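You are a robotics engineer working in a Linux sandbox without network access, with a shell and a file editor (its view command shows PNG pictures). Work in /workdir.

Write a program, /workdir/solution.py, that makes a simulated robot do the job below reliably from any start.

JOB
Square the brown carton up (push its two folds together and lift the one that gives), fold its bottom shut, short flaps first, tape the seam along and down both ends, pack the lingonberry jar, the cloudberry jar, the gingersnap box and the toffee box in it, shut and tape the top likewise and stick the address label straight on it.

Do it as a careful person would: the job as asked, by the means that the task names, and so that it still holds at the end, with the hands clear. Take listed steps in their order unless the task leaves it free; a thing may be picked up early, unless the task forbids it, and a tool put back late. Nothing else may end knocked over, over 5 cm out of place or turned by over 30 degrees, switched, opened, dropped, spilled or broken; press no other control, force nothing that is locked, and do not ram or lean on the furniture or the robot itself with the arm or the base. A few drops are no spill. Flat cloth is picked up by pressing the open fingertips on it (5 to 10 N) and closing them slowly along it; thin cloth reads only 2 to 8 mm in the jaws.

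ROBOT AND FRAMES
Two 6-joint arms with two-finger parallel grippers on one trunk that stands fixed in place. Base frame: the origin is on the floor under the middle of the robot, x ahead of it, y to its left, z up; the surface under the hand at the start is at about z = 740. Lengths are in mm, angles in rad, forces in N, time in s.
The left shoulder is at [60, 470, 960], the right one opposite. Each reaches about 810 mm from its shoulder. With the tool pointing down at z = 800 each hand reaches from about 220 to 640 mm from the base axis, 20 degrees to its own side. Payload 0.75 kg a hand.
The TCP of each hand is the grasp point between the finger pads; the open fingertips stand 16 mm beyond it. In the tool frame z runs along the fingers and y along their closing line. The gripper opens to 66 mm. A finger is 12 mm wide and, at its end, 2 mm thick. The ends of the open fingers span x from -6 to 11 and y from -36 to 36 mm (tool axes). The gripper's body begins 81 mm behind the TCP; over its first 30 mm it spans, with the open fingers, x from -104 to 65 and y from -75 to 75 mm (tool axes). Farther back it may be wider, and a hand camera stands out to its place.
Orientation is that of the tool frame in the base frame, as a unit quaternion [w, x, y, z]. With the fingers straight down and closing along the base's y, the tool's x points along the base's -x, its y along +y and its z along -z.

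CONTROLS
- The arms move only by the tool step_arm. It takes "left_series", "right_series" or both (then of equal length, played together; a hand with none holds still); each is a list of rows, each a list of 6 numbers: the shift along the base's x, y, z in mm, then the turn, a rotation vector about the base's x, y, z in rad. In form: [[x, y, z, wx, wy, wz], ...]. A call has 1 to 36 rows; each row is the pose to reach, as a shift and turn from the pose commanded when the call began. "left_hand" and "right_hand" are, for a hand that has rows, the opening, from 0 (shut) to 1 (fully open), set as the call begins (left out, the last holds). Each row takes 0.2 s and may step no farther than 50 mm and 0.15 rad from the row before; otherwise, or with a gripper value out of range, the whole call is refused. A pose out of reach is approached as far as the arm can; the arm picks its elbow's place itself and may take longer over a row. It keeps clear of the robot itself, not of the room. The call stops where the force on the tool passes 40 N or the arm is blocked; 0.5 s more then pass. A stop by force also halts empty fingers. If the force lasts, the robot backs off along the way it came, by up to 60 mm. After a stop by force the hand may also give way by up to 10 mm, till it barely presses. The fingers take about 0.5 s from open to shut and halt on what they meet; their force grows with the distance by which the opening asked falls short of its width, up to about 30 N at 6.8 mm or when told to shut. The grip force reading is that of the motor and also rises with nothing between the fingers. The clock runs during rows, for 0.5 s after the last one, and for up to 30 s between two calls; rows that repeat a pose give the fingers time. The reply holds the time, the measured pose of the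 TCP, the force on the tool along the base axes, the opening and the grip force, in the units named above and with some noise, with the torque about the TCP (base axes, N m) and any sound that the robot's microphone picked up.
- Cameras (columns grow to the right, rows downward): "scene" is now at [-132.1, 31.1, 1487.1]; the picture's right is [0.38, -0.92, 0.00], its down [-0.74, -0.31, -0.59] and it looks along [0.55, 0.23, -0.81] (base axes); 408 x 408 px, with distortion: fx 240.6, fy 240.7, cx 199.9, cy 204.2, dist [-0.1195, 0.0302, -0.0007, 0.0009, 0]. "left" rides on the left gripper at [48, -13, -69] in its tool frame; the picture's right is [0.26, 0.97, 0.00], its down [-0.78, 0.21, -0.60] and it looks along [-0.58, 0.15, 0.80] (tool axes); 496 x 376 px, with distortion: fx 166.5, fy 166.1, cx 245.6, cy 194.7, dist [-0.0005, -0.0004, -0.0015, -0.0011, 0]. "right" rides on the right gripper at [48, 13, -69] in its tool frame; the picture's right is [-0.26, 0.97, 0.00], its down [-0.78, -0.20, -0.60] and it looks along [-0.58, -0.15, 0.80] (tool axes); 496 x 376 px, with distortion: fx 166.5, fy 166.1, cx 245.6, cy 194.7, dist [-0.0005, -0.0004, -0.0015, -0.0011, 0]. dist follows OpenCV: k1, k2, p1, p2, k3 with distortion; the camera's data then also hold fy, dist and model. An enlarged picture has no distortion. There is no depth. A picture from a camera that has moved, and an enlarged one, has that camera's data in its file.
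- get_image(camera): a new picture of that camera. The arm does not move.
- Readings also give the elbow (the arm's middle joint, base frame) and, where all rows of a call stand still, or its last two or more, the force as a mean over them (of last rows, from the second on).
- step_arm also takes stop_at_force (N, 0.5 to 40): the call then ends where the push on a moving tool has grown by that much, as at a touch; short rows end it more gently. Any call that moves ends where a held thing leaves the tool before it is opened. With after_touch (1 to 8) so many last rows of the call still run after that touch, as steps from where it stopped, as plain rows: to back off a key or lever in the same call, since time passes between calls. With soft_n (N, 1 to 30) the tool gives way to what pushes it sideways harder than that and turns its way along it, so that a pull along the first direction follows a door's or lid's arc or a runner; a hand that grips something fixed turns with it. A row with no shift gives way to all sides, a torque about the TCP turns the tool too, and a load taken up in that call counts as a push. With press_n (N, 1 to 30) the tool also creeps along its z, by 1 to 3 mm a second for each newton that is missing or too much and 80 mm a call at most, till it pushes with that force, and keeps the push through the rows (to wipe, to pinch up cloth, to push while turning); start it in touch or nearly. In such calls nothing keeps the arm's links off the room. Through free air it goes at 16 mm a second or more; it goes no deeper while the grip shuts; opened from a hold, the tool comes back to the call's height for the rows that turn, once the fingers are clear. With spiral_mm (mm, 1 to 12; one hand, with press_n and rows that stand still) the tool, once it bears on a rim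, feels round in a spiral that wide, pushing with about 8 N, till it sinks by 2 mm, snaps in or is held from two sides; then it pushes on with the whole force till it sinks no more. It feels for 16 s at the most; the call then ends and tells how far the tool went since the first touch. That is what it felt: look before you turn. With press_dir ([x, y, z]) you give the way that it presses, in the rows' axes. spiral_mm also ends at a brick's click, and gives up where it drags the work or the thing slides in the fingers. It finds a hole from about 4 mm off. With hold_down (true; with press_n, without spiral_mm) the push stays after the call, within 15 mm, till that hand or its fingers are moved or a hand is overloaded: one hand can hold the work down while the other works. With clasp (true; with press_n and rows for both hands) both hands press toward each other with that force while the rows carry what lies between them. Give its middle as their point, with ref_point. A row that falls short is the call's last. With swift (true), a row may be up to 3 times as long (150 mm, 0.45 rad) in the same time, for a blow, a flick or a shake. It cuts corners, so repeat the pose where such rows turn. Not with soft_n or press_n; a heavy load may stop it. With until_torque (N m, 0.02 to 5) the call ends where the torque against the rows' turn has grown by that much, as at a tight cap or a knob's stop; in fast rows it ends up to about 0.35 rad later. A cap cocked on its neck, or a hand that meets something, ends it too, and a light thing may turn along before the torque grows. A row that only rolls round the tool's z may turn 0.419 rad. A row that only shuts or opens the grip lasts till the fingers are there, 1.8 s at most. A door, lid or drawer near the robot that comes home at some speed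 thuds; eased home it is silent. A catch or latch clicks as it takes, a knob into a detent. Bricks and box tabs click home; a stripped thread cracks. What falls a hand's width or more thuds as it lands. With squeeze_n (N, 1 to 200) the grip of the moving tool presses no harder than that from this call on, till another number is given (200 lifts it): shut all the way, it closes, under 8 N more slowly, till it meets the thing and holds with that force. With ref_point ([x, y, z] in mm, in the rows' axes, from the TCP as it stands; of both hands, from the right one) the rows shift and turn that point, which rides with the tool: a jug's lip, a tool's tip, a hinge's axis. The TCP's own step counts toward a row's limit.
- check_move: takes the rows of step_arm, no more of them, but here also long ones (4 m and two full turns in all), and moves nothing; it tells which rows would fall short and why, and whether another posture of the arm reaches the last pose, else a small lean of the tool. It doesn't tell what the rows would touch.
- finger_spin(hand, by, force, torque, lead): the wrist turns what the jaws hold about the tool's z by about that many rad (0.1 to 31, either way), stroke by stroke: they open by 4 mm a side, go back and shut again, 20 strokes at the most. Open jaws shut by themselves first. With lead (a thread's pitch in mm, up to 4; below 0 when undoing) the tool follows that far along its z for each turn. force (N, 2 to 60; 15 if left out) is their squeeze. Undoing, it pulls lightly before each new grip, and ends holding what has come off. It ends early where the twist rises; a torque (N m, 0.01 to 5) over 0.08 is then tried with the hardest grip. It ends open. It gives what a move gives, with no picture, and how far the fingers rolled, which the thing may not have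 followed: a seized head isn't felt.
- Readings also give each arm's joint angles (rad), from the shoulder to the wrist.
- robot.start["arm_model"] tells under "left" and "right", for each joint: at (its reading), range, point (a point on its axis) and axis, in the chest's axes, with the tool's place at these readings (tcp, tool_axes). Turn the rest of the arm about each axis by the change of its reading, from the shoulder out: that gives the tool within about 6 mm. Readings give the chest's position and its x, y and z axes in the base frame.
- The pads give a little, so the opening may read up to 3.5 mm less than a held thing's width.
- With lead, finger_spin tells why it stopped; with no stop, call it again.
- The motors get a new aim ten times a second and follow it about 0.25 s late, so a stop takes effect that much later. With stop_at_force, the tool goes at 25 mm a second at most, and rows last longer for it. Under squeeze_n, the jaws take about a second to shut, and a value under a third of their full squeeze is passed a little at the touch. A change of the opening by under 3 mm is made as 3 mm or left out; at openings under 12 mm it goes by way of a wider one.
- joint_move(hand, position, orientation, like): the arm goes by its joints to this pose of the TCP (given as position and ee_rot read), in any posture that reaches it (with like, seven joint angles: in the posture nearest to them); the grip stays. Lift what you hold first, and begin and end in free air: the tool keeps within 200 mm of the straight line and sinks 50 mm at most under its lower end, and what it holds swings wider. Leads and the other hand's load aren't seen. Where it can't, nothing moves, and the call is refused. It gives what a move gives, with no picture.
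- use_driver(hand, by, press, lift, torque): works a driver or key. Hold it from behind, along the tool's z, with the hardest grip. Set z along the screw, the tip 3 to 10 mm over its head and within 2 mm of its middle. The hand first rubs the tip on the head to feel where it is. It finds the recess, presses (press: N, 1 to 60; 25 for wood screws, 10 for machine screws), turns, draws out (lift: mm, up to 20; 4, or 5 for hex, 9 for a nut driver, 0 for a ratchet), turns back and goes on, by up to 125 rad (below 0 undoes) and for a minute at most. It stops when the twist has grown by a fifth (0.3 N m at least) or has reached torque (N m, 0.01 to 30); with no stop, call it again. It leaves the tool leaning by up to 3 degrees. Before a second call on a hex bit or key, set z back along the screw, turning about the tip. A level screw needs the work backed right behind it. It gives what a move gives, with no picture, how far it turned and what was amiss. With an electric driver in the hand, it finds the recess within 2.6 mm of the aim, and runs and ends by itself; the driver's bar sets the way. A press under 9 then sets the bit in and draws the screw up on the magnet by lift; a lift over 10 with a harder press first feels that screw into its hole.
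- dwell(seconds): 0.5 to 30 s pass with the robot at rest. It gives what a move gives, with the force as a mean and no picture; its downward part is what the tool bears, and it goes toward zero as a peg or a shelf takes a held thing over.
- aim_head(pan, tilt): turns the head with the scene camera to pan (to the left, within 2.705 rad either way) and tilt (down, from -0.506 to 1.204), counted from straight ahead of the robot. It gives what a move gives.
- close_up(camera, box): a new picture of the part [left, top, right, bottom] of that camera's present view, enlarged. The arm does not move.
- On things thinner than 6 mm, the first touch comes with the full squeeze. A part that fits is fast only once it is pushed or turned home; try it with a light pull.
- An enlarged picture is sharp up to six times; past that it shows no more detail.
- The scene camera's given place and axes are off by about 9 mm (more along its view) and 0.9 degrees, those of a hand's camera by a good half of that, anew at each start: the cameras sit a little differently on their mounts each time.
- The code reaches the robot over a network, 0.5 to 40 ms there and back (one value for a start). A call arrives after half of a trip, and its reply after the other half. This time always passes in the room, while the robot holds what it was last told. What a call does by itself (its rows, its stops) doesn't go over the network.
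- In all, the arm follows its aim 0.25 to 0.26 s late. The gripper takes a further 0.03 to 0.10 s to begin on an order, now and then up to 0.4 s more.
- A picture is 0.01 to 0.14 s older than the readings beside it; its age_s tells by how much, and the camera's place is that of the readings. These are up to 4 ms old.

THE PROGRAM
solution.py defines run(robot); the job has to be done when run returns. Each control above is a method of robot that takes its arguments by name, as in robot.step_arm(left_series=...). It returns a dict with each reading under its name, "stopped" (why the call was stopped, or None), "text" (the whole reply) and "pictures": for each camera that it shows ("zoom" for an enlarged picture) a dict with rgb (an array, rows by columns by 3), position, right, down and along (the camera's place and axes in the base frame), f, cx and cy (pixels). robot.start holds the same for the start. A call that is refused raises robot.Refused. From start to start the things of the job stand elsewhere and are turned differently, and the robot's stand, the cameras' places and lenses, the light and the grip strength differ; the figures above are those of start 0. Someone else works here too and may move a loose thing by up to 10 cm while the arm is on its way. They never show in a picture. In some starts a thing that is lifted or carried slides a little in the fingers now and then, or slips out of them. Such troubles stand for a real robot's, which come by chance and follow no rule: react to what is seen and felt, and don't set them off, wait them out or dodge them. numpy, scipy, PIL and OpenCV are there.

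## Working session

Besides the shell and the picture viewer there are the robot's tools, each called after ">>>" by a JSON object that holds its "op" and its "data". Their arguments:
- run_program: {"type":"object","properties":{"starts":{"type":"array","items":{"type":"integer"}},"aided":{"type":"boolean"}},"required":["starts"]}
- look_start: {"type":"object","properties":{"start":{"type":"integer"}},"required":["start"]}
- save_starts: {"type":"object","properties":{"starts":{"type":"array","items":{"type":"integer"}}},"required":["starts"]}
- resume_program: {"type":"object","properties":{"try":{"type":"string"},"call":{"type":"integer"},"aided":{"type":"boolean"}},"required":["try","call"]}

Start 0 reads:
time_s: 0.0
left_position: [313.4, 484.6, 1038.8]
left_ee_rot: [-0.004, 0.0, 1.0, 0.0]
left_ft_force: [1.2, -0.2, 1.1]
left_wrist_torque: [0.01, -0.05, 0.02]
left_gripper_width: 66.1
left_gripper_force: 0.1
left_joint angles: [-0.058, -0.34, 0.0, 1.991, 0.0, 1.497, -0.058]
left_elbow: [16.1, 467.1, 1263.0]
right_position: [395.4, -469.2, 1034.2]
right_ee_rot: [-0.005, 0.001, 1.0, 0.0]
right_ft_force: [-0.6, 0.1, -0.8]
right_wrist_torque: [0.01, 0.02, 0.0]
right_gripper_width: 66.1
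right_gripper_force: 0.0
right_joint angles: [0.002, -0.068, 0.0, 1.737, 0.0, 1.484, 0.002]
right_elbow: [98.8, -470.0, 1262.9]
chest position: [-0.2, -0.1, 960.0]
chest axes: [[1.0, 0.0, 0.0], [0.0, 1.0, 0.0], [0.0, 0.0, 1.0]]
head pan, tilt: [0.394, 0.935]
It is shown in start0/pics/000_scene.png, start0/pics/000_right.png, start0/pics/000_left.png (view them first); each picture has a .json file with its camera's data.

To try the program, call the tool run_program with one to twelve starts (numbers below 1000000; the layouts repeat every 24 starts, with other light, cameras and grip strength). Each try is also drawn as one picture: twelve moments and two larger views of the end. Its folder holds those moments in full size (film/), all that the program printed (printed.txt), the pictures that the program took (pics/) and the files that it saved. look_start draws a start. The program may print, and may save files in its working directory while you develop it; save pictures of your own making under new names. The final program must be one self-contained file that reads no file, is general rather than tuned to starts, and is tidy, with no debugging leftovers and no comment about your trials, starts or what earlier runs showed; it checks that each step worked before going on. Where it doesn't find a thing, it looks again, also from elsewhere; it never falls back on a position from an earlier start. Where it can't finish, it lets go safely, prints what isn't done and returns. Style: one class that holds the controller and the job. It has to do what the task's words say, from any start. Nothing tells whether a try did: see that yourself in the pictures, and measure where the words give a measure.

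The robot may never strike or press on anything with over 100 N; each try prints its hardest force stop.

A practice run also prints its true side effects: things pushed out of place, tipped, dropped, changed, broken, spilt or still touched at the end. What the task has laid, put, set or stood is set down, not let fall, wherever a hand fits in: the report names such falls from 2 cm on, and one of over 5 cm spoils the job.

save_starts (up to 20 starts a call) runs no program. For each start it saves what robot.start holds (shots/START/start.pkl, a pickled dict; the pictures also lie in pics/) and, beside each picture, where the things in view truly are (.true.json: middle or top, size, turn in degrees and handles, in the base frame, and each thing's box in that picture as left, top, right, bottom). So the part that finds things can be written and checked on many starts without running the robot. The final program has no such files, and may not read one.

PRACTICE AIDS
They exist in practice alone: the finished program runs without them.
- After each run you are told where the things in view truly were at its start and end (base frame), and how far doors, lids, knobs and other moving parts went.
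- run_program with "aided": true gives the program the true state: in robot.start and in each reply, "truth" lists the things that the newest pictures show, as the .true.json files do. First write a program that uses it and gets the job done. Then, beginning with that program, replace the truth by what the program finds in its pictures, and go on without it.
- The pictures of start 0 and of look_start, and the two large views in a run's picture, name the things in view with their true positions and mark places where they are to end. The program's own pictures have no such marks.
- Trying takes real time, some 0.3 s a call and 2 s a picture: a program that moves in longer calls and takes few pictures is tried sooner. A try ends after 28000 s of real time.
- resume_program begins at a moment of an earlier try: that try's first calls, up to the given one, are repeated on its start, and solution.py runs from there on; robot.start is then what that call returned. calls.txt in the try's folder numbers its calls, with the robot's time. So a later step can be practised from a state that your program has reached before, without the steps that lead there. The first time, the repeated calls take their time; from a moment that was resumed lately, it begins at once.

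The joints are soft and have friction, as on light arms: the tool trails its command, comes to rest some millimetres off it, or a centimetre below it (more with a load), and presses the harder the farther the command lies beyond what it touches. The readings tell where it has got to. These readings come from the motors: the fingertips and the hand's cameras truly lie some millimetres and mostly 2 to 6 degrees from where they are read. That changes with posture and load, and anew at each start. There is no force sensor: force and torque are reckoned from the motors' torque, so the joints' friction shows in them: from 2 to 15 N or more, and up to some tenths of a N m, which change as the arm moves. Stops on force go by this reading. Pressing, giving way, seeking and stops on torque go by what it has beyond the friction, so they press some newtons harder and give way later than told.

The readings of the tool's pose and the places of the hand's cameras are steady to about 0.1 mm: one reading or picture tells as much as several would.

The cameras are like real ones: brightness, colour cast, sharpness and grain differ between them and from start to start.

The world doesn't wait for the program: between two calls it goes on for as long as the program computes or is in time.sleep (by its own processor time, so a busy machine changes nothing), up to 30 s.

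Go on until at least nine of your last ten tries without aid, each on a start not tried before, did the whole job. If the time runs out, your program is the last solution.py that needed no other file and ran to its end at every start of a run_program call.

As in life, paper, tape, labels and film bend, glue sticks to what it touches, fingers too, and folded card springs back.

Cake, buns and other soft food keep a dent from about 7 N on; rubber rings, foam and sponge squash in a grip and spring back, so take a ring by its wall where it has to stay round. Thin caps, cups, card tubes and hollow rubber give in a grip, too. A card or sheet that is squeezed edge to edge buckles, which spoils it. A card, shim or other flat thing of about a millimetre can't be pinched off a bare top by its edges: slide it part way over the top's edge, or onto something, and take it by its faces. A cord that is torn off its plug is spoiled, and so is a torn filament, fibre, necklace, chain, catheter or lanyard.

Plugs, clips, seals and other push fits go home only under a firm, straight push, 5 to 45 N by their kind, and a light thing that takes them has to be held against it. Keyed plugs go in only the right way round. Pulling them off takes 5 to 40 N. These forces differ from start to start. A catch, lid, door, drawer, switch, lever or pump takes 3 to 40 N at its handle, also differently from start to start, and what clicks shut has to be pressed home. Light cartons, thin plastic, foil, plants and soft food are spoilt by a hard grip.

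```bash
cd /workdir; ls -laR . | head -50; cat start0/pics/*.json; nproc; free -g; python3 -c "import cv2, scipy, numpy; print(cv2.__version__, scipy.__version__, numpy.__version__)"; pip list 2>/dev/null
```

```text
.:
total 16
drwxr-xr-x  4 agent agent 4096 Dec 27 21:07 .
drwxr-xr-x 22 root  root  4096 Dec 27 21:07 ..
drwxr-xr-x  2 agent agent 4096 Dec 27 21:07 pics
drwxr-xr-x  3 agent agent 4096 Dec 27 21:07 start0

./pics:
total 8
drwxr-xr-x 2 agent agent 4096 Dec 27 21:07 .
drwxr-xr-x 4 agent agent 4096 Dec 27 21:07 ..

./start0:
total 12
drwxr-xr-x 3 agent agent 4096 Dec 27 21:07 .
drwxr-xr-x 4 agent agent 4096 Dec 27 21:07 ..
drwxr-xr-x 2 agent agent 4096 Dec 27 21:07 pics

./start0/pics:
total 880
drwxr-xr-x 2 agent agent   4096 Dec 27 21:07 .
drwxr-xr-x 3 agent agent   4096 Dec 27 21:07 ..
-rw-r--r-- 1 agent agent    277 Jan  1  1970 000_left.json
-rw-r--r-- 1 agent agent 304746 Jan  1  1970 000_left.png
-rw-r--r-- 1 agent agent    280 Jan  1  1970 000_right.json
-rw-r--r-- 1 agent agent 285870 Jan  1  1970 000_right.png
-rw-r--r-- 1 agent agent    274 Jan  1  1970 000_scene.json
-rw-r--r-- 1 agent agent 283677 Jan  1  1970 000_scene.png
{"position": [267.4, 471.6, 1108.0], "right": [-0.2557, 0.9668, 0.0004], "down": [0.7789, 0.2058, 0.5924], "along": [0.5726, 0.1518, -0.8057], "f": 166.5, "cx": 245.6, "cy": 194.7, "fy": 166.1, "dist": [-0.0005, -0.0004, -0.0015, -0.0011, 0], "model": "radial", "age_s": 0.084}{"position": [348.5, -456.8, 1103.3], "right": [0.2576, 0.9663, -0.0028], "down": [0.7805, -0.2063, 0.5902], "along": [0.5697, -0.1542, -0.8073], "f": 166.5, "cx": 245.6, "cy": 194.7, "fy": 166.1, "dist": [-0.0005, -0.0004, -0.0015, -0.0011, 0], "model": "radial", "age_s": 0.075}{"position": [-132.1, 31.1, 1487.1], "right": [0.3836, -0.9235, 0.0], "down":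 [-0.7435, -0.3088, -0.5932], "along": [0.5478, 0.2275, -0.805], "f": 240.6, "cx": 199.9, "cy": 204.2, "fy": 240.7, "dist": [-0.1195, 0.0302, -0.0007, 0.0009, 0], "model": "radial", "age_s": 0.091}2
               total        used        free      shared  buff/cache   available
Mem:               3           0           3           0           0           3
Swap:              0           0           0
4.12.0 1.16.1 2.3.5
```

View /workdir/start0/pics/000_scene.png

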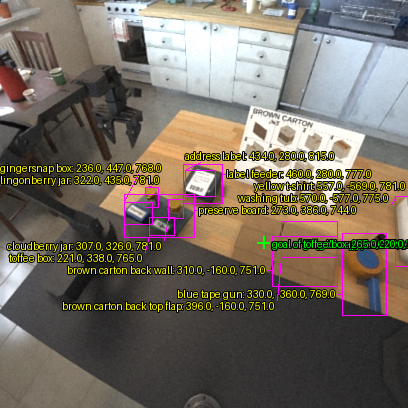

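View /workdir/start0/pics/000_right.png

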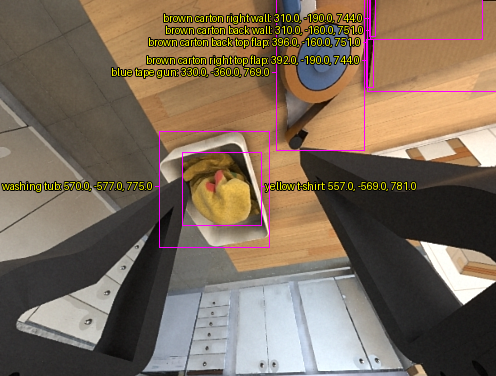

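View /workdir/start0/pics/000_left.png

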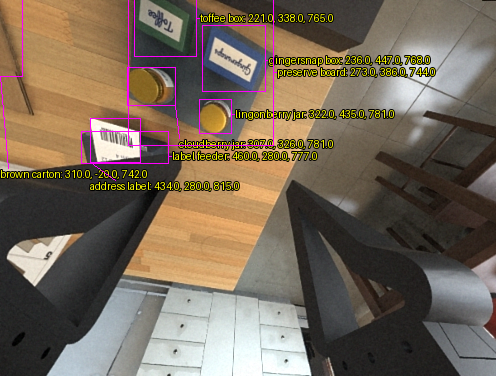

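>>> {"op": "save_starts", "data": {"starts": [0,1,2,3,4,5,6,7,8,9,10,11]}}

```text
shots/0: start.pkl, pics/000_scene.true.json, pics/000_right.true.json, pics/000_left.true.json
shots/1: start.pkl, pics/000_scene.true.json, pics/000_right.true.json, pics/000_left.true.json
shots/2: start.pkl, pics/000_scene.true.json, pics/000_right.true.json, pics/000_left.true.json
shots/3: start.pkl, pics/000_scene.true.json, pics/000_right.true.json, pics/000_left.true.json
shots/4: start.pkl, pics/000_scene.true.json, pics/000_right.true.json, pics/000_left.true.json
shots/5: start.pkl, pics/000_scene.true.json, pics/000_right.true.json, pics/000_left.true.json
shots/6: start.pkl, pics/000_scene.true.json, pics/000_right.true.json, pics/000_left.true.json
shots/7: start.pkl, pics/000_scene.true.json, pics/000_right.true.json, pics/000_left.true.json
shots/8: start.pkl, pics/000_scene.true.json, pics/000_right.true.json, pics/000_left.true.json
shots/9: start.pkl, pics/000_scene.true.json, pics/000_right.true.json, pics/000_left.true.json
shots/10: start.pkl, pics/000_scene.true.json, pics/000_right.true.json, pics/000_left.true.json
shots/11: start.pkl, pics/000_scene.true.json, pics/000_right.true.json, pics/000_left.true.json
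```

>>> {"op": "look_start", "data": {"start": 1}}

```text
time_s: 0.0
left_position: [414.2, 311.8, 1054.0]
left_ee_rot: [-0.005, 0.001, 1.0, 0.003]
left_ft_force: [-0.7, -0.4, -0.5]
left_wrist_torque: [-0.03, -0.01, 0.01]
left_gripper_width: 65.9
left_gripper_force: 0.1
left_joint angles: [0.421, 0.103, 0.0, 1.463, -0.002, 1.588, 0.419]
left_elbow: [141.8, 432.9, 1252.2]
right_position: [283.6, -58.9, 1045.4]
right_ee_rot: [-0.003, -0.001, 1.0, -0.006]
right_ft_force: [0.4, 1.5, 1.1]
right_wrist_torque: [0.0, 0.02, 0.02]
right_gripper_width: 65.9
right_gripper_force: 0.1
right_joint angles: [1.072, 0.403, 0.0, 1.058, 0.0, 1.695, 1.07]
right_elbow: [142.0, -317.9, 1213.1]
chest position: [0.2, 0.0, 960.1]
chest axes: [[1.0, 0.0, 0.0], [0.0, 1.0, 0.0], [0.0, 0.0, 1.0]]
head pan, tilt: [0.284, 0.922]
pictures: runs/002_start1/pics/000_scene.png, runs/002_start1/pics/000_right.png, runs/002_start1/pics/000_left.png
```

```bash
cd /workdir; cat shots/0/pics/000_scene.true.json; echo; python3 -c "
import pickle
s=pickle.load(open('shots/0/start.pkl','rb'))
for k,v in s.items():
    if k=='pictures':
        for c,p in v.items(): print(c,{a:(b if a!='rgb' else b.shape) for a,b in p.items()})
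    else: print(k,':',v)
"
```

```text
{"time_s": 0.0, "things": [{"name": "brown carton", "centre": [310.0, -20.0, 742.0], "size": [200.0, 101.0, 4.0], "yaw": -90.0, "tilt": 0, "foot_top_z": [740.0, 743.0]}, {"name": "lingonberry jar", "centre": [322.0, 435.0, 781.0], "size": [52.0, 52.0, 66.0], "yaw": -98.0, "tilt": 0, "foot_top_z": [748.0, 814.0], "box": [145, 187, 158, 207]}, {"name": "brown carton inside", "top": [265.0, -20.0, 813.0], "size": [188.0, 128.0], "yaw": -90.0}, {"name": "cloudberry jar", "centre": [307.0, 326.0, 781.0], "size": [52.0, 52.0, 66.0], "yaw": -98.0, "tilt": 0, "foot_top_z": [748.0, 814.0], "box": [168, 199, 183, 218]}, {"name": "gingersnap box", "centre": [236.0, 447.0, 768.0], "size": [85.0, 50.0, 40.0], "yaw": -98.0, "tilt": 0, "foot_top_z": [748.0, 788.0], "box": [124, 202, 152, 224]}, {"name": "toffee box", "centre": [221.0, 338.0, 765.0], "size": [70.0, 45.0, 35.0], "yaw": -98.0, "tilt": 0, "foot_top_z": [748.0, 783.0], "box": [149, 217, 174, 235]}, {"name": "address label", "centre": [434.0, 280.0, 815.0], "size": [76.0, 114.0, 0.0], "yaw": -90.0, "tilt": 0, "foot_top_z": [814.0, 816.0], "box": [185, 170, 215, 196]}, {"name": "blue tape gun", "centre": [330.0, -360.0, 769.0], "size": [307.0, 125.0, 58.0], "yaw": 5.0, "tilt": 0, "foot_top_z": [740.0, 798.0], "handles": [[238.0, -385.0, 769.0]], "box": [342, 233, 386, 315]}, {"name": "preserve board", "centre": [273.0, 386.0, 744.0], "size": [220.0, 170.0, 8.0], "yaw": -98.0, "tilt": 0, "foot_top_z": [740.0, 748.0], "box": [124, 194, 194, 237]}, {"name": "yellow t-shirt", "centre": [557.0, -569.0, 781.0], "corners": [[659.0, -588.0, 751.0], [648.0, -503.0, 755.0], [477.0, -537.0, 746.0], [470.0, -643.0, 752.0]], "top_z": 861.0, "own_corners": [[561.0, -633.0, 745.0], [561.0, -580.0, 745.0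], [661.0, -548.0, 745.0], [482.0, -626.0, 745.0]], "lies_open": 0.18, "neck": [569.0, -503.0, 746.0], "box": [408, 213, 417, 252]}, {"name": "washing tub", "centre": [570.0, -577.0, 775.0], "size": [270.0, 170.0, 70.0], "yaw": 0.0, "tilt": 0, "foot_top_z": [740.0, 810.0], "box": [395, 196, 417, 266]}, {"name": "label feeder", "centre": [460.0, 280.0, 777.0], "size": [120.0, 118.0, 75.0], "yaw": -90.0, "tilt": 0, "foot_top_z": [740.0, 815.0], "box": [183, 164, 222, 203]}, {"name": "brown carton right top flap", "centre": [392.0, -190.0, 744.0], "handles": [[420.0, -190.0, 744.0]], "moves": "turns", "axis": [0.0, -1.0, 0.03], "pivot": [357.0, -190.0, 744.0], "now": -0.0, "shut_open": [90.0, 0.0]}, {"name": "brown carton right wall", "centre": [310.0, -190.0, 744.0], "moves": "turns", "axis": [-1.0, 0.0, 0.0], "pivot": [310.0, -120.0, 743.0], "now": 2.0, "shut_open": [90.0, 0.0]}, {"name": "brown carton back top flap", "centre": [396.0, -160.0, 751.0], "handles": [[424.0, -160.0, 751.0]], "moves": "turns", "axis": [0.0, 1.0, 0.0], "pivot": [361.0, -160.0, 751.0], "now": 0.0, "shut_open": [90.0, 0.0], "box": [281, 221, 337, 257]}, {"name": "brown carton back wall", "centre": [310.0, -160.0, 751.0], "moves": "turns", "axis": [-1.0, 0.0, 0.0], "pivot": [310.0, -260.0, 749.0], "now": 178.0, "shut_open": [90.0, 0.0], "box": [272, 236, 337, 286]}]}
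stopped : None
text : time_s: 0.0
left_position: [313.4, 484.6, 1038.8]
left_ee_rot: [-0.004, 0.0, 1.0, 0.0]
left_ft_force: [1.2, -0.2, 1.1]
left_wrist_torque: [0.01, -0.05, 0.02]
left_gripper_width: 66.1
left_gripper_force: 0.1
left_joint angles: [-0.058, -0.34, 0.0, 1.991, 0.0, 1.497, -0.058]
left_elbow: [16.1, 467.1, 1263.0]
right_position: [395.4, -469.2, 1034.2]
right_ee_rot: [-0.005, 0.001, 1.0, 0.0]
right_ft_force: [-0.6, 0.1, -0.8]
right_wrist_torque: [0.01, 0.02, 0.0]
right_gripper_width: 66.1
right_gripper_force: 0.0
right_joint angles: [0.002, -0.068, 0.0, 1.737, 0.0, 1.484, 0.002]
right_elbow: [98.8, -470.0, 1262.9]
chest position: [-0.2, -0.1, 960.0]
chest axes: [[1.0, 0.0, 0.0], [0.0, 1.0, 0.0], [0.0, 0.0, 1.0]]
head pan, tilt: [0.394, 0.935]
time_s : 0.0
left_position : [313.4, 484.6, 1038.8]
left_ee_rot : [-0.004, 0.0, 1.0, 0.0]
left_ft_force : [1.2, -0.2, 1.1]
left_wrist_torque : [0.01, -0.05, 0.02]
left_gripper_width : 66.1
left_gripper_force : 0.1
left_joint angles : [-0.058, -0.34, 0.0, 1.991, 0.0, 1.497, -0.058]
left_elbow : [16.1, 467.1, 1263.0]
right_position : [395.4, -469.2, 1034.2]
right_ee_rot : [-0.005, 0.001, 1.0, 0.0]
right_ft_force : [-0.6, 0.1, -0.8]
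right_wrist_torque : [0.01, 0.02, 0.0]
right_gripper_width : 66.1
right_gripper_force : 0.0
right_joint angles : [0.002, -0.068, 0.0, 1.737, 0.0, 1.484, 0.002]
right_elbow : [98.8, -470.0, 1262.9]
chest position : [-0.2, -0.1, 960.0]
chest axes : [[1.0, 0.0, 0.0], [0.0, 1.0, 0.0], [0.0, 0.0, 1.0]]
head pan, tilt : [0.394, 0.935]
scene {'position': array([-132.1,   31.1, 1487.1]), 'right': array([ 0.3836, -0.9235,  0.    ]), 'down': array([-0.7435, -0.3088, -0.5932]), 'along': array([ 0.5478,  0.2275, -0.805 ]), 'f': 240.6, 'cx': 199.9, 'cy': 204.2, 'fy': 240.7, 'dist': array([-0.1195,  0.0302, -0.0007,  0.0009,  0.    ]), 'model': 'radial', 'age_s': 0.091, 'rgb': (408, 408, 3)}
right {'position': array([ 348.5, -456.8, 1103.3]), 'right': array([ 0.2576,  0.9663, -0.0028]), 'down': array([ 0.7805, -0.2063,  0.5902]), 'along': array([ 0.5697, -0.1542, -0.8073]), 'f': 166.5, 'cx': 245.6, 'cy': 194.7, 'fy': 166.1, 'dist': array([-0.0005, -0.0004, -0.0015, -0.0011,  0.    ]), 'model': 'radial', 'age_s': 0.075, 'rgb': (376, 496, 3)}
left {'position': array([ 267.4,  471.6, 1108. ]), 'right': array([-2.557e-01,  9.668e-01,  4.000e-04]), 'down': array([0.7789, 0.2058, 0.5924]), 'along': array([ 0.5726,  0.1518, -0.8057]), 'f': 166.5, 'cx': 245.6, 'cy': 194.7, 'fy': 166.1, 'dist': array([-0.0005, -0.0004, -0.0015, -0.0011,  0.    ]), 'model': 'radial', 'age_s': 0.084, 'rgb': (376, 496, 3)}
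arm_model : {'left': {'at': [-0.05777, -0.33999, 0.0, 1.99125, 0.00035, 1.49749, -0.05812], 'range': [[-3.05433, 3.05433], [-1.81514, 1.22173], [0.0, 0.0], [0.03491, 3.10669], [-3.05433, 3.05433], [-1.8326, 2.19911], [-3.05433, 3.05433]], 'point': [[60.0, 470.0, -48.0], [60.0, 470.0, 0.0], [60.0, 470.0, 0.0], [16.1, 467.5, 302.7], [215.2, 479.0, 286.6], [314.7, 484.7, 278.6], [313.9, 484.6, 173.8]], 'axis': [[0.0, 0.0, -1.0], [-0.0577, 0.9983, 0.0], [0.0, 0.0, 0.0], [-0.0577, 0.9983, 0.0], [-0.9951, -0.0575, 0.0804], [-0.0577, 0.9983, -0.0003], [0.0071, 0.0007, 1.0]], 'slides': [False, False, False, False, False, False, False], 'tcp': [313.3, 484.6, 78.8], 'tool_axes': [[-1.0, -0.0005, 0.0063], [-0.0005, 1.0, -0.0007], [-0.0063, -0.0007, -1.0]]}, 'right': {'at': [0.00227, -0.06824, 0.0, 1.73713, 0.0, 1.48318, 0.00262], 'range': [[-3.05433, 3.05433], [-1.81514, 1.22173], [0.0, 0.0], [0.03491, 3.10669], [-3.05433, 3.05433], [-1.8326, 2.19911], [-3.05433, 3.05433]], 'point': [[60.0, -470.0, -48.1], [60.0, -470.0, 0.0], [60.0, -470.0, 0.0], [99.0, -469.9, 303.4], [298.0, -469.5, 283.8], [397.5, -469.2, 274.0], [396.4, -469.2, 169.2]], 'axis': [[0.0, 0.0, 1.0], [-0.0022, 1.0, 0.0], [0.0, 0.0, 0.0], [-0.0022, 1.0, 0.0], [0.9952, 0.0022, -0.098], [-0.0022, 1.0, 0.0], [-0.0104, 0.0, -0.9999]], 'slides': [False, False, False, False, False, False, False], 'tcp': [395.5, -469.2, 74.2], 'tool_axes': [[-1.0, 0.0011, 0.0097], [0.0011, 1.0, 0.0], [-0.0097, 0.0, -1.0]]}}
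```

View /workdir/runs/002_start1/pics/000_scene.png

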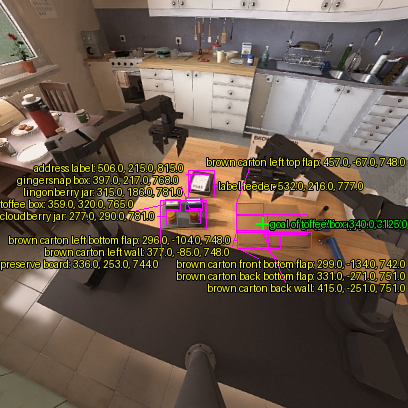

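>>> {"op": "save_starts", "data": {"starts": [12,13,14,15,16,17,18,19,20,21,22,23]}}

```text
shots/12: start.pkl, pics/000_scene.true.json, pics/000_right.true.json, pics/000_left.true.json
shots/13: start.pkl, pics/000_scene.true.json, pics/000_right.true.json, pics/000_left.true.json
shots/14: start.pkl, pics/000_scene.true.json, pics/000_right.true.json, pics/000_left.true.json
shots/15: start.pkl, pics/000_scene.true.json, pics/000_right.true.json, pics/000_left.true.json
shots/16: start.pkl, pics/000_scene.true.json, pics/000_right.true.json, pics/000_left.true.json
shots/17: start.pkl, pics/000_scene.true.json, pics/000_right.true.json, pics/000_left.true.json
shots/18: start.pkl, pics/000_scene.true.json, pics/000_right.true.json, pics/000_left.true.json
shots/19: start.pkl, pics/000_scene.true.json, pics/000_right.true.json, pics/000_left.true.json
shots/20: start.pkl, pics/000_scene.true.json, pics/000_right.true.json, pics/000_left.true.json
shots/21: start.pkl, pics/000_scene.true.json, pics/000_right.true.json, pics/000_left.true.json
shots/22: start.pkl, pics/000_scene.true.json, pics/000_right.true.json, pics/000_left.true.json
shots/23: start.pkl, pics/000_scene.true.json, pics/000_right.true.json, pics/000_left.true.json
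```

```bash
cd /workdir; python3 -c "
import pickle,json,glob
import numpy as np
for i in range(12):
    th={}
    for c in ['scene','left','right']:
        for t in json.load(open(f'shots/{i}/pics/000_{c}.true.json'))['things']:
            th[t['name']]=t
    s=pickle.load(open(f'shots/{i}/start.pkl','rb'))
    print('---',i, s['left_position'], s['right_position'], s['head pan, tilt'], s['pictures']['scene']['position'])
    for n,t in th.items():
        if i<2 and 'carton' in n: print('  ',t)
        elif 'carton ' not in n: print('  ',n,t.get('centre'),t.get('size'),t.get('yaw'))
"
```

```text
--- 0 [313.4, 484.6, 1038.8] [395.4, -469.2, 1034.2] [0.394, 0.935] [-132.1   31.1 1487.1]
   {'name': 'brown carton', 'centre': [310.0, -20.0, 742.0], 'size': [200.0, 101.0, 4.0], 'yaw': -90.0, 'tilt': 0, 'foot_top_z': [740.0, 743.0]}
   lingonberry jar [322.0, 435.0, 781.0] [52.0, 52.0, 66.0] -98.0
   {'name': 'brown carton inside', 'top': [265.0, -20.0, 813.0], 'size': [188.0, 128.0], 'yaw': -90.0}
   cloudberry jar [307.0, 326.0, 781.0] [52.0, 52.0, 66.0] -98.0
   gingersnap box [236.0, 447.0, 768.0] [85.0, 50.0, 40.0] -98.0
   toffee box [221.0, 338.0, 765.0] [70.0, 45.0, 35.0] -98.0
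   address label [434.0, 280.0, 815.0] [76.0, 114.0, 0.0] -90.0
   blue tape gun [330.0, -360.0, 769.0] [307.0, 125.0, 58.0] 5.0
   preserve board [273.0, 386.0, 744.0] [220.0, 170.0, 8.0] -98.0
   yellow t-shirt [557.0, -569.0, 781.0] None None
   washing tub [570.0, -577.0, 775.0] [270.0, 170.0, 70.0] 0.0
   label feeder [460.0, 280.0, 777.0] [120.0, 118.0, 75.0] -90.0
   {'name': 'brown carton right top flap', 'centre': [392.0, -190.0, 744.0], 'handles': [[420.0, -190.0, 744.0]], 'moves': 'turns', 'axis': [0.0, -1.0, 0.03], 'pivot': [357.0, -190.0, 744.0], 'now': -0.0, 'shut_open': [90.0, 0.0], 'box': [366, 39, 373, 87]}
   {'name': 'brown carton right wall', 'centre': [310.0, -190.0, 744.0], 'moves': 'turns', 'axis': [-1.0, 0.0, 0.0], 'pivot': [310.0, -120.0, 743.0], 'now': 2.0, 'shut_open': [90.0, 0.0], 'box': [369, -1, 375, 36]}
   {'name': 'brown carton back top flap', 'centre': [396.0, -160.0, 751.0], 'handles': [[424.0, -160.0, 751.0]], 'moves': 'turns', 'axis': [0.0, 1.0, 0.0], 'pivot': [361.0, -160.0, 751.0], 'now': 0.0, 'shut_open': [90.0, 0.0], 'box': [367, -1, 502, 91]}
   {'name': 'brown carton back wall', 'centre': [310.0, -160.0, 751.0], 'moves': 'turns', 'axis': [-1.0, 0.0, 0.0], 'pivot': [310.0, -260.0, 749.0], 'now': 178.0, 'shut_open': [90.0, 0.0], 'box': [370, -1, 482, 39]}
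--- 1 [414.2, 311.8, 1054.0] [283.6, -58.9, 1045.4] [0.284, 0.922] [-126.2   23.6 1485.5]
   {'name': 'brown carton', 'centre': [383.0, -115.0, 742.0], 'size': [200.0, 101.0, 4.0], 'yaw': -77.0, 'tilt': 0, 'foot_top_z': [740.0, 743.0]}
   lingonberry jar [315.0, 186.0, 781.0] [52.0, 52.0, 66.0] 110.0
   {'name': 'brown carton inside', 'top': [340.0, -125.0, 813.0], 'size': [188.0, 128.0], 'yaw': -77.0}
   cloudberry jar [277.0, 290.0, 781.0] [52.0, 52.0, 66.0] 110.0
   gingersnap box [397.0, 217.0, 768.0] [85.0, 50.0, 40.0] 110.0
   toffee box [359.0, 320.0, 765.0] [70.0, 45.0, 35.0] 110.0
   address label [506.0, 215.0, 815.0] [76.0, 114.0, 0.0] -88.0
   {'name': 'brown carton left bottom flap', 'centre': [296.0, -104.0, 748.0], 'handles': [[275.0, -132.0, 749.0]], 'moves': 'turns', 'axis': [0.23, -0.97, 0.03], 'pivot': [331.0, -96.0, 748.0], 'now': 0.0, 'shut_open': [90.0, 0.0], 'box': [206, 61, 285, 135]}
   {'name': 'brown carton left wall', 'centre': [377.0, -85.0, 748.0], 'moves': 'turns', 'axis': [-0.97, -0.23, 0.0], 'pivot': [392.0, -154.0, 749.0], 'now': 2.0, 'shut_open': [90.0, 0.0], 'box': [225, 102, 301, 170]}
   {'name': 'brown carton front bottom flap', 'centre': [299.0, -134.0, 742.0], 'handles': [[265.0, -109.0, 742.0]], 'moves': 'turns', 'axis': [-0.23, 0.97, 0.0], 'pivot': [334.0, -126.0, 742.0], 'now': 0.0, 'shut_open': [90.0, 0.0], 'box': [203, 59, 269, 134]}
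   label feeder [532.0, 216.0, 777.0] [120.0, 118.0, 75.0] -88.0
   preserve board [336.0, 253.0, 744.0] [220.0, 170.0, 8.0] 110.0
   {'name': 'brown carton left top flap', 'centre': [457.0, -67.0, 748.0], 'handles': [[483.0, -61.0, 748.0]], 'moves': 'turns', 'axis': [-0.23, 0.97, -0.03], 'pivot': [422.0, -75.0, 748.0], 'now': 0.0, 'shut_open': [90.0, 0.0], 'box': [246, 146, 304, 190]}
   {'name': 'brown carton front top flap', 'centre': [468.0, -95.0, 742.0], 'handles': [[494.0, -89.0, 742.0]], 'moves': 'turns', 'axis': [0.23, -0.97, 0.0], 'pivot': [433.0, -103.0, 742.0], 'now': 0.0, 'shut_open': [90.0, 0.0], 'box': [246, 170, 303, 190]}
   {'name': 'brown carton back bottom flap', 'centre': [331.0, -271.0, 751.0], 'handles': [[312.0, -308.0, 751.0]], 'moves': 'turns', 'axis': [0.23, -0.97, 0.0], 'pivot': [366.0, -263.0, 751.0], 'now': 0.0, 'shut_open': [90.0, 0.0], 'box': [141, 103, 222, 168]}
   {'name': 'brown carton back wall', 'centre': [415.0, -251.0, 751.0], 'moves': 'turns', 'axis': [-0.97, -0.23, 0.0], 'pivot': [438.0, -348.0, 749.0], 'now': 178.0, 'shut_open': [90.0, 0.0], 'box': [161, 133, 246, 192]}
--- 2 [361.9, 209.9, 1017.3] [348.6, -61.4, 980.6] [0.204, 0.909] [-125.8   16.8 1489.3]
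   brown carton [416.0, -94.0, 742.0] [200.0, 101.0, 4.0] -120.0
   lingonberry jar [385.0, 278.0, 781.0] [52.0, 52.0, 66.0] -94.0
   cloudberry jar [376.0, 168.0, 781.0] [52.0, 52.0, 66.0] -94.0
   gingersnap box [298.0, 285.0, 768.0] [85.0, 50.0, 40.0] -94.0
   toffee box [290.0, 175.0, 765.0] [70.0, 45.0, 35.0] -94.0
   address label [508.0, 156.0, 815.0] [76.0, 114.0, 0.0] -106.0
   preserve board [339.0, 227.0, 744.0] [220.0, 170.0, 8.0] -94.0
   label feeder [533.0, 149.0, 777.0] [120.0, 118.0, 75.0] -106.0
--- 3 [308.4, 174.1, 1063.4] [268.5, -108.9, 1076.2] [-0.073, 1.007] [-131.1   -5.6 1481.5]
   brown carton [407.0, -109.0, 742.0] [200.0, 101.0, 4.0] -109.0
   lingonberry jar [386.0, 222.0, 781.0] [52.0, 52.0, 66.0] -89.0
   cloudberry jar [388.0, 112.0, 781.0] [52.0, 52.0, 66.0] -89.0
   gingersnap box [299.0, 220.0, 768.0] [85.0, 50.0, 40.0] -89.0
   toffee box [301.0, 110.0, 765.0] [70.0, 45.0, 35.0] -89.0
   address label [518.0, 107.0, 815.0] [76.0, 114.0, 0.0] -86.0
   preserve board [345.0, 166.0, 744.0] [220.0, 170.0, 8.0] -89.0
   label feeder [544.0, 108.0, 777.0] [120.0, 118.0, 75.0] -86.0
--- 4 [441.8, 387.0, 1033.1] [353.5, 16.8, 958.7] [0.344, 0.838] [-124.8   29.5 1495.3]
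   brown carton [468.0, 2.0, 742.0] [200.0, 101.0, 4.0] -96.0
   lingonberry jar [381.0, 371.0, 781.0] [52.0, 52.0, 66.0] -86.0
   cloudberry jar [389.0, 261.0, 781.0] [52.0, 52.0, 66.0] -86.0
   gingersnap box [294.0, 364.0, 768.0] [85.0, 50.0, 40.0] -86.0
   toffee box [303.0, 255.0, 765.0] [70.0, 45.0, 35.0] -86.0
   address label [507.0, 249.0, 815.0] [76.0, 114.0, 0.0] -78.0
   label feeder [532.0, 255.0, 777.0] [120.0, 118.0, 75.0] -78.0
   preserve board [343.0, 313.0, 744.0] [220.0, 170.0, 8.0] -86.0
--- 5 [362.4, 209.1, 1015.6] [329.2, -130.6, 1043.3] [0.122, 0.784] [-117.2   11.  1500.2]
   brown carton [440.0, -160.0, 742.0] [200.0, 101.0, 4.0] -99.0
   lingonberry jar [428.0, 331.0, 781.0] [52.0, 52.0, 66.0] -86.0
   cloudberry jar [436.0, 221.0, 781.0] [52.0, 52.0, 66.0] -86.0
   gingersnap box [342.0, 325.0, 768.0] [85.0, 50.0, 40.0] -86.0
   toffee box [349.0, 215.0, 765.0] [70.0, 45.0, 35.0] -86.0
   address label [534.0, 130.0, 815.0] [76.0, 114.0, 0.0] -90.0
   preserve board [390.0, 273.0, 744.0] [220.0, 170.0, 8.0] -86.0
   label feeder [560.0, 130.0, 777.0] [120.0, 118.0, 75.0] -90.0
--- 6 [328.5, 133.3, 1048.3] [374.7, -185.4, 1017.5] [0.187, 0.77] [-117.3   16.9 1501.5]
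   brown carton [388.0, -152.0, 742.0] [200.0, 101.0, 4.0] -80.0
   lingonberry jar [379.0, 193.0, 781.0] [52.0, 52.0, 66.0] -87.0
   cloudberry jar [385.0, 83.0, 781.0] [52.0, 52.0, 66.0] -87.0
   gingersnap box [292.0, 188.0, 768.0] [85.0, 50.0, 40.0] -87.0
   toffee box [298.0, 78.0, 765.0] [70.0, 45.0, 35.0] -87.0
   address label [517.0, 141.0, 815.0] [76.0, 114.0, 0.0] -111.0
   preserve board [340.0, 136.0, 744.0] [220.0, 170.0, 8.0] -87.0
--- 7 [277.2, 87.6, 1060.9] [348.9, -230.3, 1069.7] [-0.016, 0.897] [-1.2340e+02 -1.3000e+00  1.4903e+03]
   brown carton [352.0, -208.0, 742.0] [200.0, 101.0, 4.0] -103.0
   lingonberry jar [360.0, 133.0, 781.0] [52.0, 52.0, 66.0] -94.0
   cloudberry jar [352.0, 23.0, 781.0] [52.0, 52.0, 66.0] -94.0
   gingersnap box [273.0, 139.0, 768.0] [85.0, 50.0, 40.0] -94.0
   toffee box [265.0, 29.0, 765.0] [70.0, 45.0, 35.0] -94.0
   address label [467.0, 62.0, 815.0] [76.0, 114.0, 0.0] -88.0
   preserve board [314.0, 81.0, 744.0] [220.0, 170.0, 8.0] -94.0
--- 8 [389.4, 151.3, 960.4] [319.3, -152.8, 1047.0] [0.113, 0.944] [-123.7    9.4 1481.9]
   brown carton [442.0, -133.0, 742.0] [200.0, 101.0, 4.0] -89.0
   lingonberry jar [321.0, 153.0, 781.0] [52.0, 52.0, 66.0] 87.0
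   cloudberry jar [327.0, 263.0, 781.0] [52.0, 52.0, 66.0] 87.0
   gingersnap box [408.0, 148.0, 768.0] [85.0, 50.0, 40.0] 87.0
   toffee box [414.0, 258.0, 765.0] [70.0, 45.0, 35.0] 87.0
   address label [518.0, 76.0, 815.0] [76.0, 114.0, 0.0] -84.0
   preserve board [366.0, 206.0, 744.0] [220.0, 170.0, 8.0] 87.0
   label feeder [544.0, 79.0, 777.0] [120.0, 118.0, 75.0] -84.0
--- 9 [279.5, 78.0, 1069.1] [389.1, -152.1, 959.3] [0.148, 0.853] [-121.6   12.7 1494. ]
   brown carton [360.0, -170.0, 742.0] [200.0, 101.0, 4.0] -90.0
   lingonberry jar [289.0, 81.0, 781.0] [52.0, 52.0, 66.0] 88.0
   cloudberry jar [293.0, 191.0, 781.0] [52.0, 52.0, 66.0] 88.0
   gingersnap box [376.0, 78.0, 768.0] [85.0, 50.0, 40.0] 88.0
   toffee box [380.0, 188.0, 765.0] [70.0, 45.0, 35.0] 88.0
   address label [484.0, 130.0, 815.0] [76.0, 114.0, 0.0] -90.0
   preserve board [333.0, 135.0, 744.0] [220.0, 170.0, 8.0] 88.0
--- 10 [348.5, 61.5, 991.3] [364.3, -206.2, 1036.6] [-0.239, 0.895] [-125.6  -19.9 1490.4]
   brown carton [390.0, -224.0, 742.0] [200.0, 101.0, 4.0] -64.0
   lingonberry jar [351.0, 146.0, 781.0] [52.0, 52.0, 66.0] -93.0
   cloudberry jar [346.0, 37.0, 781.0] [52.0, 52.0, 66.0] -93.0
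   gingersnap box [264.0, 150.0, 768.0] [85.0, 50.0, 40.0] -93.0
   toffee box [259.0, 40.0, 765.0] [70.0, 45.0, 35.0] -93.0
   address label [458.0, 92.0, 815.0] [76.0, 114.0, 0.0] -87.0
   preserve board [306.0, 93.0, 744.0] [220.0, 170.0, 8.0] -93.0
   label feeder [484.0, 93.0, 777.0] [120.0, 118.0, 75.0] -87.0
--- 11 [331.8, 124.5, 1028.3] [265.6, -117.0, 1078.6] [-0.024, 0.925] [-125.2   -2.  1487.9]
   brown carton [335.0, -137.0, 742.0] [200.0, 101.0, 4.0] -113.0
   lingonberry jar [312.0, 190.0, 781.0] [52.0, 52.0, 66.0] -89.0
   cloudberry jar [314.0, 80.0, 781.0] [52.0, 52.0, 66.0] -89.0
   gingersnap box [225.0, 189.0, 768.0] [85.0, 50.0, 40.0] -89.0
   toffee box [227.0, 79.0, 765.0] [70.0, 45.0, 35.0] -89.0
   address label [426.0, 140.0, 815.0] [76.0, 114.0, 0.0] -93.0
   label feeder [452.0, 139.0, 777.0] [120.0, 118.0, 75.0] -93.0
   preserve board [271.0, 134.0, 744.0] [220.0, 170.0, 8.0] -89.0
```

```bash
cd /workdir; cat > solution.py <<'EOF'
import numpy as np, json
def run(robot):
    print([m for m in dir(robot) if not m.startswith('_')])
    print(robot.start.keys())
    r=robot.close_up(camera='scene', box=[240,95,370,185])
    print(r.keys(), r['text'])
    print({k:(v if k!='rgb' else v.shape) for k,v in r['pictures']['zoom'].items()})
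    r=robot.close_up(camera='scene', box=[245,100,310,160])
    r=robot.close_up(camera='scene', box=[295,110,365,180])
    r=robot.close_up(camera='scene', box=[110,150,230,250])
    r=robot.aim_head(pan=-0.4, tilt=1.0)
    print(r['text'])
    for t in r['truth']: print(t)
    r=robot.get_image(camera='scene')
    r=robot.close_up(camera='scene', box=[80,140,300,320])
    r=robot.close_up(camera='scene', box=[180,150,290,290])
    for t in r['truth']: print(t)
EOF
```

```text
(no output)
```

>>> {"op": "run_program", "data": {"starts": [0], "aided": true}}

```text
start 0: the program ran to its end; ended at 2 s after 8 calls; force stops 0; side effects: none; picture: runs/004_start0/film.png
truly, at the start (base frame, mm): brown carton middle [310.0, -20.0, 742.0], turned -90.0 degrees; lingonberry jar middle [322.0, 435.0, 781.0], turned -98.0 degrees; brown carton inside top [265.0, -20.0, 813.0], turned -90.0 degrees; cloudberry jar middle [307.0, 326.0, 781.0], turned -98.0 degrees; gingersnap box middle [236.0, 447.0, 768.0], turned -98.0 degrees; toffee box middle [221.0, 338.0, 765.0], turned -98.0 degrees; address label middle [434.0, 280.0, 815.0], turned -90.0 degrees; blue tape gun middle [330.0, -360.0, 769.0], turned 5.0 degrees; preserve board middle [273.0, 386.0, 744.0], turned -98.0 degrees; yellow t-shirt middle [557.0, -569.0, 781.0], its own corners (two of the hem, then the upper outer ends) [[561.0, -633.0, 745.0], [561.0, -580.0, 745.0], [661.0, -548.0, 745.0], [482.0, -626.0, 745.0]], the middle of its top edge [569.0, -503.0, 746.0], 18% lying open; washing tub middle [570.0, -577.0, 775.0], turned 0.0 degrees; label feeder middle [460.0, 280.0, 777.0], turned -90.0 degrees; brown carton right top flap middle [392.0, -190.0, 744.0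], turned to -0.0 degrees (shut 90.0, open 0.0); brown carton right wall middle [310.0, -190.0, 744.0], turned to 2.0 degrees (shut 90.0, open 0.0); brown carton back top flap middle [396.0, -160.0, 751.0], turned to 0.0 degrees (shut 90.0, open 0.0); brown carton back wall middle [310.0, -160.0, 751.0], turned to 178.0 degrees (shut 90.0, open 0.0)
truly, at the end (base frame, mm): brown carton middle [310.0, -20.0, 742.0], turned -90.0 degrees; lingonberry jar middle [322.0, 435.0, 781.0], turned -98.0 degrees; brown carton inside top [265.0, -20.0, 813.0], turned -90.0 degrees; cloudberry jar middle [307.0, 326.0, 781.0], turned -98.0 degrees; gingersnap box middle [236.0, 447.0, 768.0], turned -98.0 degrees; toffee box middle [221.0, 338.0, 765.0], turned -98.0 degrees; address label middle [434.0, 280.0, 815.0], turned -90.0 degrees; blue tape gun middle [330.0, -360.0, 769.0], turned 5.0 degrees; preserve board middle [273.0, 386.0, 744.0], turned -98.0 degrees; yellow t-shirt middle [557.0, -569.0, 781.0], its own corners (two of the hem, then the upper outer ends) [[561.0, -633.0, 745.0], [561.0, -580.0, 745.0], [661.0, -548.0, 745.0], [482.0, -626.0, 745.0]], the middle of its top edge [569.0, -503.0, 746.0], 18% lying open; washing tub middle [570.0, -577.0, 775.0], turned 0.0 degrees; label feeder middle [460.0, 280.0, 777.0], turned -90.0 degrees; brown carton right top flap middle [392.0, -190.0, 744.0], turned to -0.0 degrees (shut 90.0, open 0.0); brown carton right wall middle [310.0, -190.0, 744.0], turned to 2.0 degrees (shut 90.0, open 0.0); brown carton back top flap middle [396.0, -160.0, 751.0], turned to 0.0 degrees (shut 90.0, open 0.0); brown carton back wall middle [310.0, -160.0, 751.0], turned to 178.0 degrees (shut 90.0, open 0.0)
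truly, parts that move: brown carton right top flap turns from 90 (shut) to 0 (open) degrees: -0 at the start, -0 to -0 on the way, -0 at the end; brown carton right wall turns from 90 (shut) to 0 (open) degrees: 2 at the start, 2 to 2 on the way, 2 at the end; brown carton back top flap turns from 90 (shut) to 0 (open) degrees: 0 at the start, 0 to 0 on the way, 0 at the end; brown carton back wall turns from 90 (shut) to 0 (open) degrees: 178 at the start, 178 to 178 on the way, 178 at the end
w': -98.0, 'tilt': 0, 'foot_top_z': [748.0, 814.0]}
{'name': 'brown carton inside', 'top': [265.0, -20.0, 813.0], 'size': [188.0, 128.0], 'yaw': -90.0}
{'name': 'cloudberry jar', 'centre': [307.0, 326.0, 781.0], 'size': [52.0, 52.0, 66.0], 'yaw': -98.0, 'tilt': 0, 'foot_top_z': [748.0, 814.0]}
{'name': 'gingersnap box', 'centre': [236.0, 447.0, 768.0], 'size': [85.0, 50.0, 40.0], 'yaw': -98.0, 'tilt': 0, 'foot_top_z': [748.0, 788.0]}
{'name': 'toffee box', 'centre': [221.0, 338.0, 765.0], 'size': [70.0, 45.0, 35.0], 'yaw': -98.0, 'tilt': 0, 'foot_top_z': [748.0, 783.0]}
{'name': 'address label', 'centre': [434.0, 280.0, 815.0], 'size': [76.0, 114.0, 0.0], 'yaw': -90.0, 'tilt': 0, 'foot_top_z': [814.0, 816.0]}
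{'name': 'blue tape gun', 'centre': [330.0, -360.0, 769.0], 'size': [307.0, 125.0, 58.0], 'yaw': 5.0, 'tilt': 0, 'foot_top_z': [740.0, 798.0], 'handles': [[238.0, -385.0, 769.0]]}
{'name': 'preserve board', 'centre': [273.0, 386.0, 744.0], 'size': [220.0, 170.0, 8.0], 'yaw': -98.0, 'tilt': 0, 'foot_top_z': [740.0, 748.0]}
{'name': 'yellow t-shirt', 'centre': [557.0, -569.0, 781.0], 'corners': [[659.0, -588.0, 751.0], [648.0, -503.0, 755.0], [477.0, -537.0, 746.0], [470.0, -643.0, 752.0]], 'top_z': 861.0, 'own_corners': [[561.0, -633.0, 745.0], [561.0, -580.0, 745.0], [661.0, -548.0, 745.0], [482.0, -626.0, 745.0]], 'lies_open': 0.18, 'neck': [569.0, -503.0, 746.0]}
{'name': 'washing tub', 'centre': [570.0, -577.0, 775.0], 'size': [270.0, 170.0, 70.0], 'yaw': 0.0, 'tilt': 0, 'foot_top_z': [740.0, 810.0]}
{'name': 'label feeder', 'centre': [460.0, 280.0, 777.0], 'size': [120.0, 118.0, 75.0], 'yaw': -90.0, 'tilt': 0, 'foot_top_z': [740.0, 815.0]}
{'name': 'brown carton right top flap', 'centre': [392.0, -190.0, 744.0], 'handles': [[420.0, -190.0, 744.0]], 'moves': 'turns', 'axis': [0.0, -1.0, 0.03], 'pivot': [357.0, -190.0, 744.0], 'now': -0.0, 'shut_open': [90.0, 0.0]}
{'name': 'brown carton right wall', 'centre': [310.0, -190.0, 744.0], 'moves': 'turns', 'axis': [-1.0, 0.0, 0.0], 'pivot': [310.0, -120.0, 743.0], 'now': 2.0, 'shut_open': [90.0, 0.0]}
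{'name': 'brown carton back top flap', 'centre': [396.0, -160.0, 751.0], 'handles': [[424.0, -160.0, 751.0]], 'moves': 'turns', 'axis': [0.0, 1.0, 0.0], 'pivot': [361.0, -160.0, 751.0], 'now': 0.0, 'shut_open': [90.0, 0.0]}
{'name': 'brown carton back wall', 'centre': [310.0, -160.0, 751.0], 'moves': 'turns', 'axis': [-1.0, 0.0, 0.0], 'pivot': [310.0, -260.0, 749.0], 'now': 178.0, 'shut_open': [90.0, 0.0]}
```

```bash
cd /workdir; ls -R runs/004_start0; head -c 3000 runs/004_start0/printed.txt; cat runs/004_start0/calls.txt
```

```text
runs/004_start0:
calls.txt
film
film.png
pics
printed.txt
solution.py

runs/004_start0/film:
00_0s.png
01_0s.png
02_0s.png
03_2s.png
04_2s.png
05_2s.png
06_2s.png
07_2s.png
08_2s.png
09_2s.png
10_2s.png
11_2s.png

runs/004_start0/pics:
000_left.json
000_left.png
000_right.json
000_right.png
000_scene.json
000_scene.png
001_zoom.json
001_zoom.png
002_zoom.json
002_zoom.png
003_zoom.json
003_zoom.png
004_zoom.json
004_zoom.png
006_scene.json
006_scene.png
007_zoom.json
007_zoom.png
008_zoom.json
008_zoom.png
['Refused', 'start']
dict_keys(['stopped', 'text', 'time_s', 'left_position', 'left_ee_rot', 'left_ft_force', 'left_wrist_torque', 'left_gripper_width', 'left_gripper_force', 'left_joint angles', 'left_elbow', 'right_position', 'right_ee_rot', 'right_ft_force', 'right_wrist_torque', 'right_gripper_width', 'right_gripper_force', 'right_joint angles', 'right_elbow', 'chest position', 'chest axes', 'head pan, tilt', 'truth', 'pictures', 'arm_model'])
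dict_keys(['stopped', 'text', '2.84 times; it has an f, cx and cy of its own', 'truth', 'pictures']) 2.84 times; it has an f, cx and cy of its own
{'position': array([-132.1,   31.1, 1487.1]), 'right': array([ 0.3836, -0.9235,  0.    ]), 'down': array([-0.7435, -0.3088, -0.5932]), 'along': array([ 0.5478,  0.2275, -0.805 ]), 'f': 683.2, 'cx': -114.3, 'cy': 398.7, 'age_s': 0.064, 'rgb': (408, 408, 3)}
time_s: 1.7
left_position: [313.4, 484.7, 1038.9]
left_ee_rot: [-0.004, -0.001, 1.0, -0.001]
left_ft_force: [-0.5, 1.1, -1.5]
left_wrist_torque: [-0.07, 0.05, -0.05]
left_gripper_width: 66.1
left_gripper_force: 0.1
left_joint angles: [-0.059, -0.34, 0.0, 1.991, 0.002, 1.497, -0.058]
left_elbow: [16.1, 467.1, 1263.0]
right_position: [395.5, -469.2, 1034.1]
right_ee_rot: [-0.004, 0.001, 1.0, 0.0]
right_ft_force: [1.3, -0.2, 2.2]
right_wrist_torque: [0.03, 0.26, 0.04]
right_gripper_width: 66.1
right_gripper_force: 0.1
right_joint angles: [0.002, -0.068, 0.0, 1.738, 0.0, 1.482, 0.003]
right_elbow: [98.8, -470.0, 1262.9]
chest position: [-0.2, -0.1, 960.0]
chest axes: [[1.0, 0.0, 0.0], [0.0, 1.0, 0.0], [0.0, 0.0, 1.0]]
head pan, tilt: [-0.4, 0.998]
{'name': 'brown carton', 'centre': [310.0, -20.0, 742.0], 'size': [200.0, 101.0, 4.0], 'yaw': -90.0, 'tilt': 0, 'foot_top_z': [740.0, 743.0]}
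{'name': 'lingonberry jar', 'centre': [322.0, 435.0, 781.0], 'size': [52.0, 52.0, 66.0], 'yaw': -98.0, 'tilt': 0, 'foot_top_z': [748.0, 814.0]}
{'name': 'brown carton inside', 'top': [265.0, -20.0, 813.0], 'size': [188.0, 128.0], 'yaw': -90.0}
{'name': 'cloudberry jar', 'centre': [307.0, 326.0, 781.0], 'size': [52.0, 52.0, 66.0], 'yaw': -98.0, 'tilt': 0, 'foot_top_z': [748.0, 814.0]}
{'name': 'gingersnap box', 'centre': [236.0, 447.0, 768.0], 'size': [85.0, 50.0, 40.0], 'yaw': -98.0, 'tilt': 0, 'foot_top_z': [748.0, 788.0]}
{'name': 'toffee box', 'centre': [221.0, 338.0, 765.0], 'size': [70.0, 45.0, 35.0], 'yaw': -98.0, 'tilt': 0, 'foot_top_z': [748.0, 783.0]}
{'name': 'address label', 'centre': [434.0, 280.0, 815.0], 'size': [76.0, 114.0, 0.0], 'yaw': -90.0, 'tilt': 0, 'foot_top_z': [814.0, 816.0]}
{'name': 'blue tape gun', 'centre': [330.0, -360.0, 769.0], 'size': [307.0, 125.0, 58.0], 'yaw': 5.0, 'tilt': 0, 'foot_top_z': [740.0, 798.0], 'handles': [[238.0, -385.0, 769.0]]}
{'name': 'preserve board', 'centre': [273.0, 386.0, 744.0], 'size': [220.0, 170.0, 8.0], 'yaw': -98.0, 'tilt': 0, 'foot_top_z': [740.0, 748.0]}
{'name': 'yellow t-shirt', 'centre': [557.0, -569.0, 781.0], 'corners': [[659.0, -588.0, 751.0], [648.0, -503.0, 1 0.0 s close_up
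2 0.1 s close_up
3 0.1 s close_up
4 0.1 s close_up
5 1.7 s aim_head
6 1.7 s get_image
7 1.7 s close_up
8 1.8 s close_up
```

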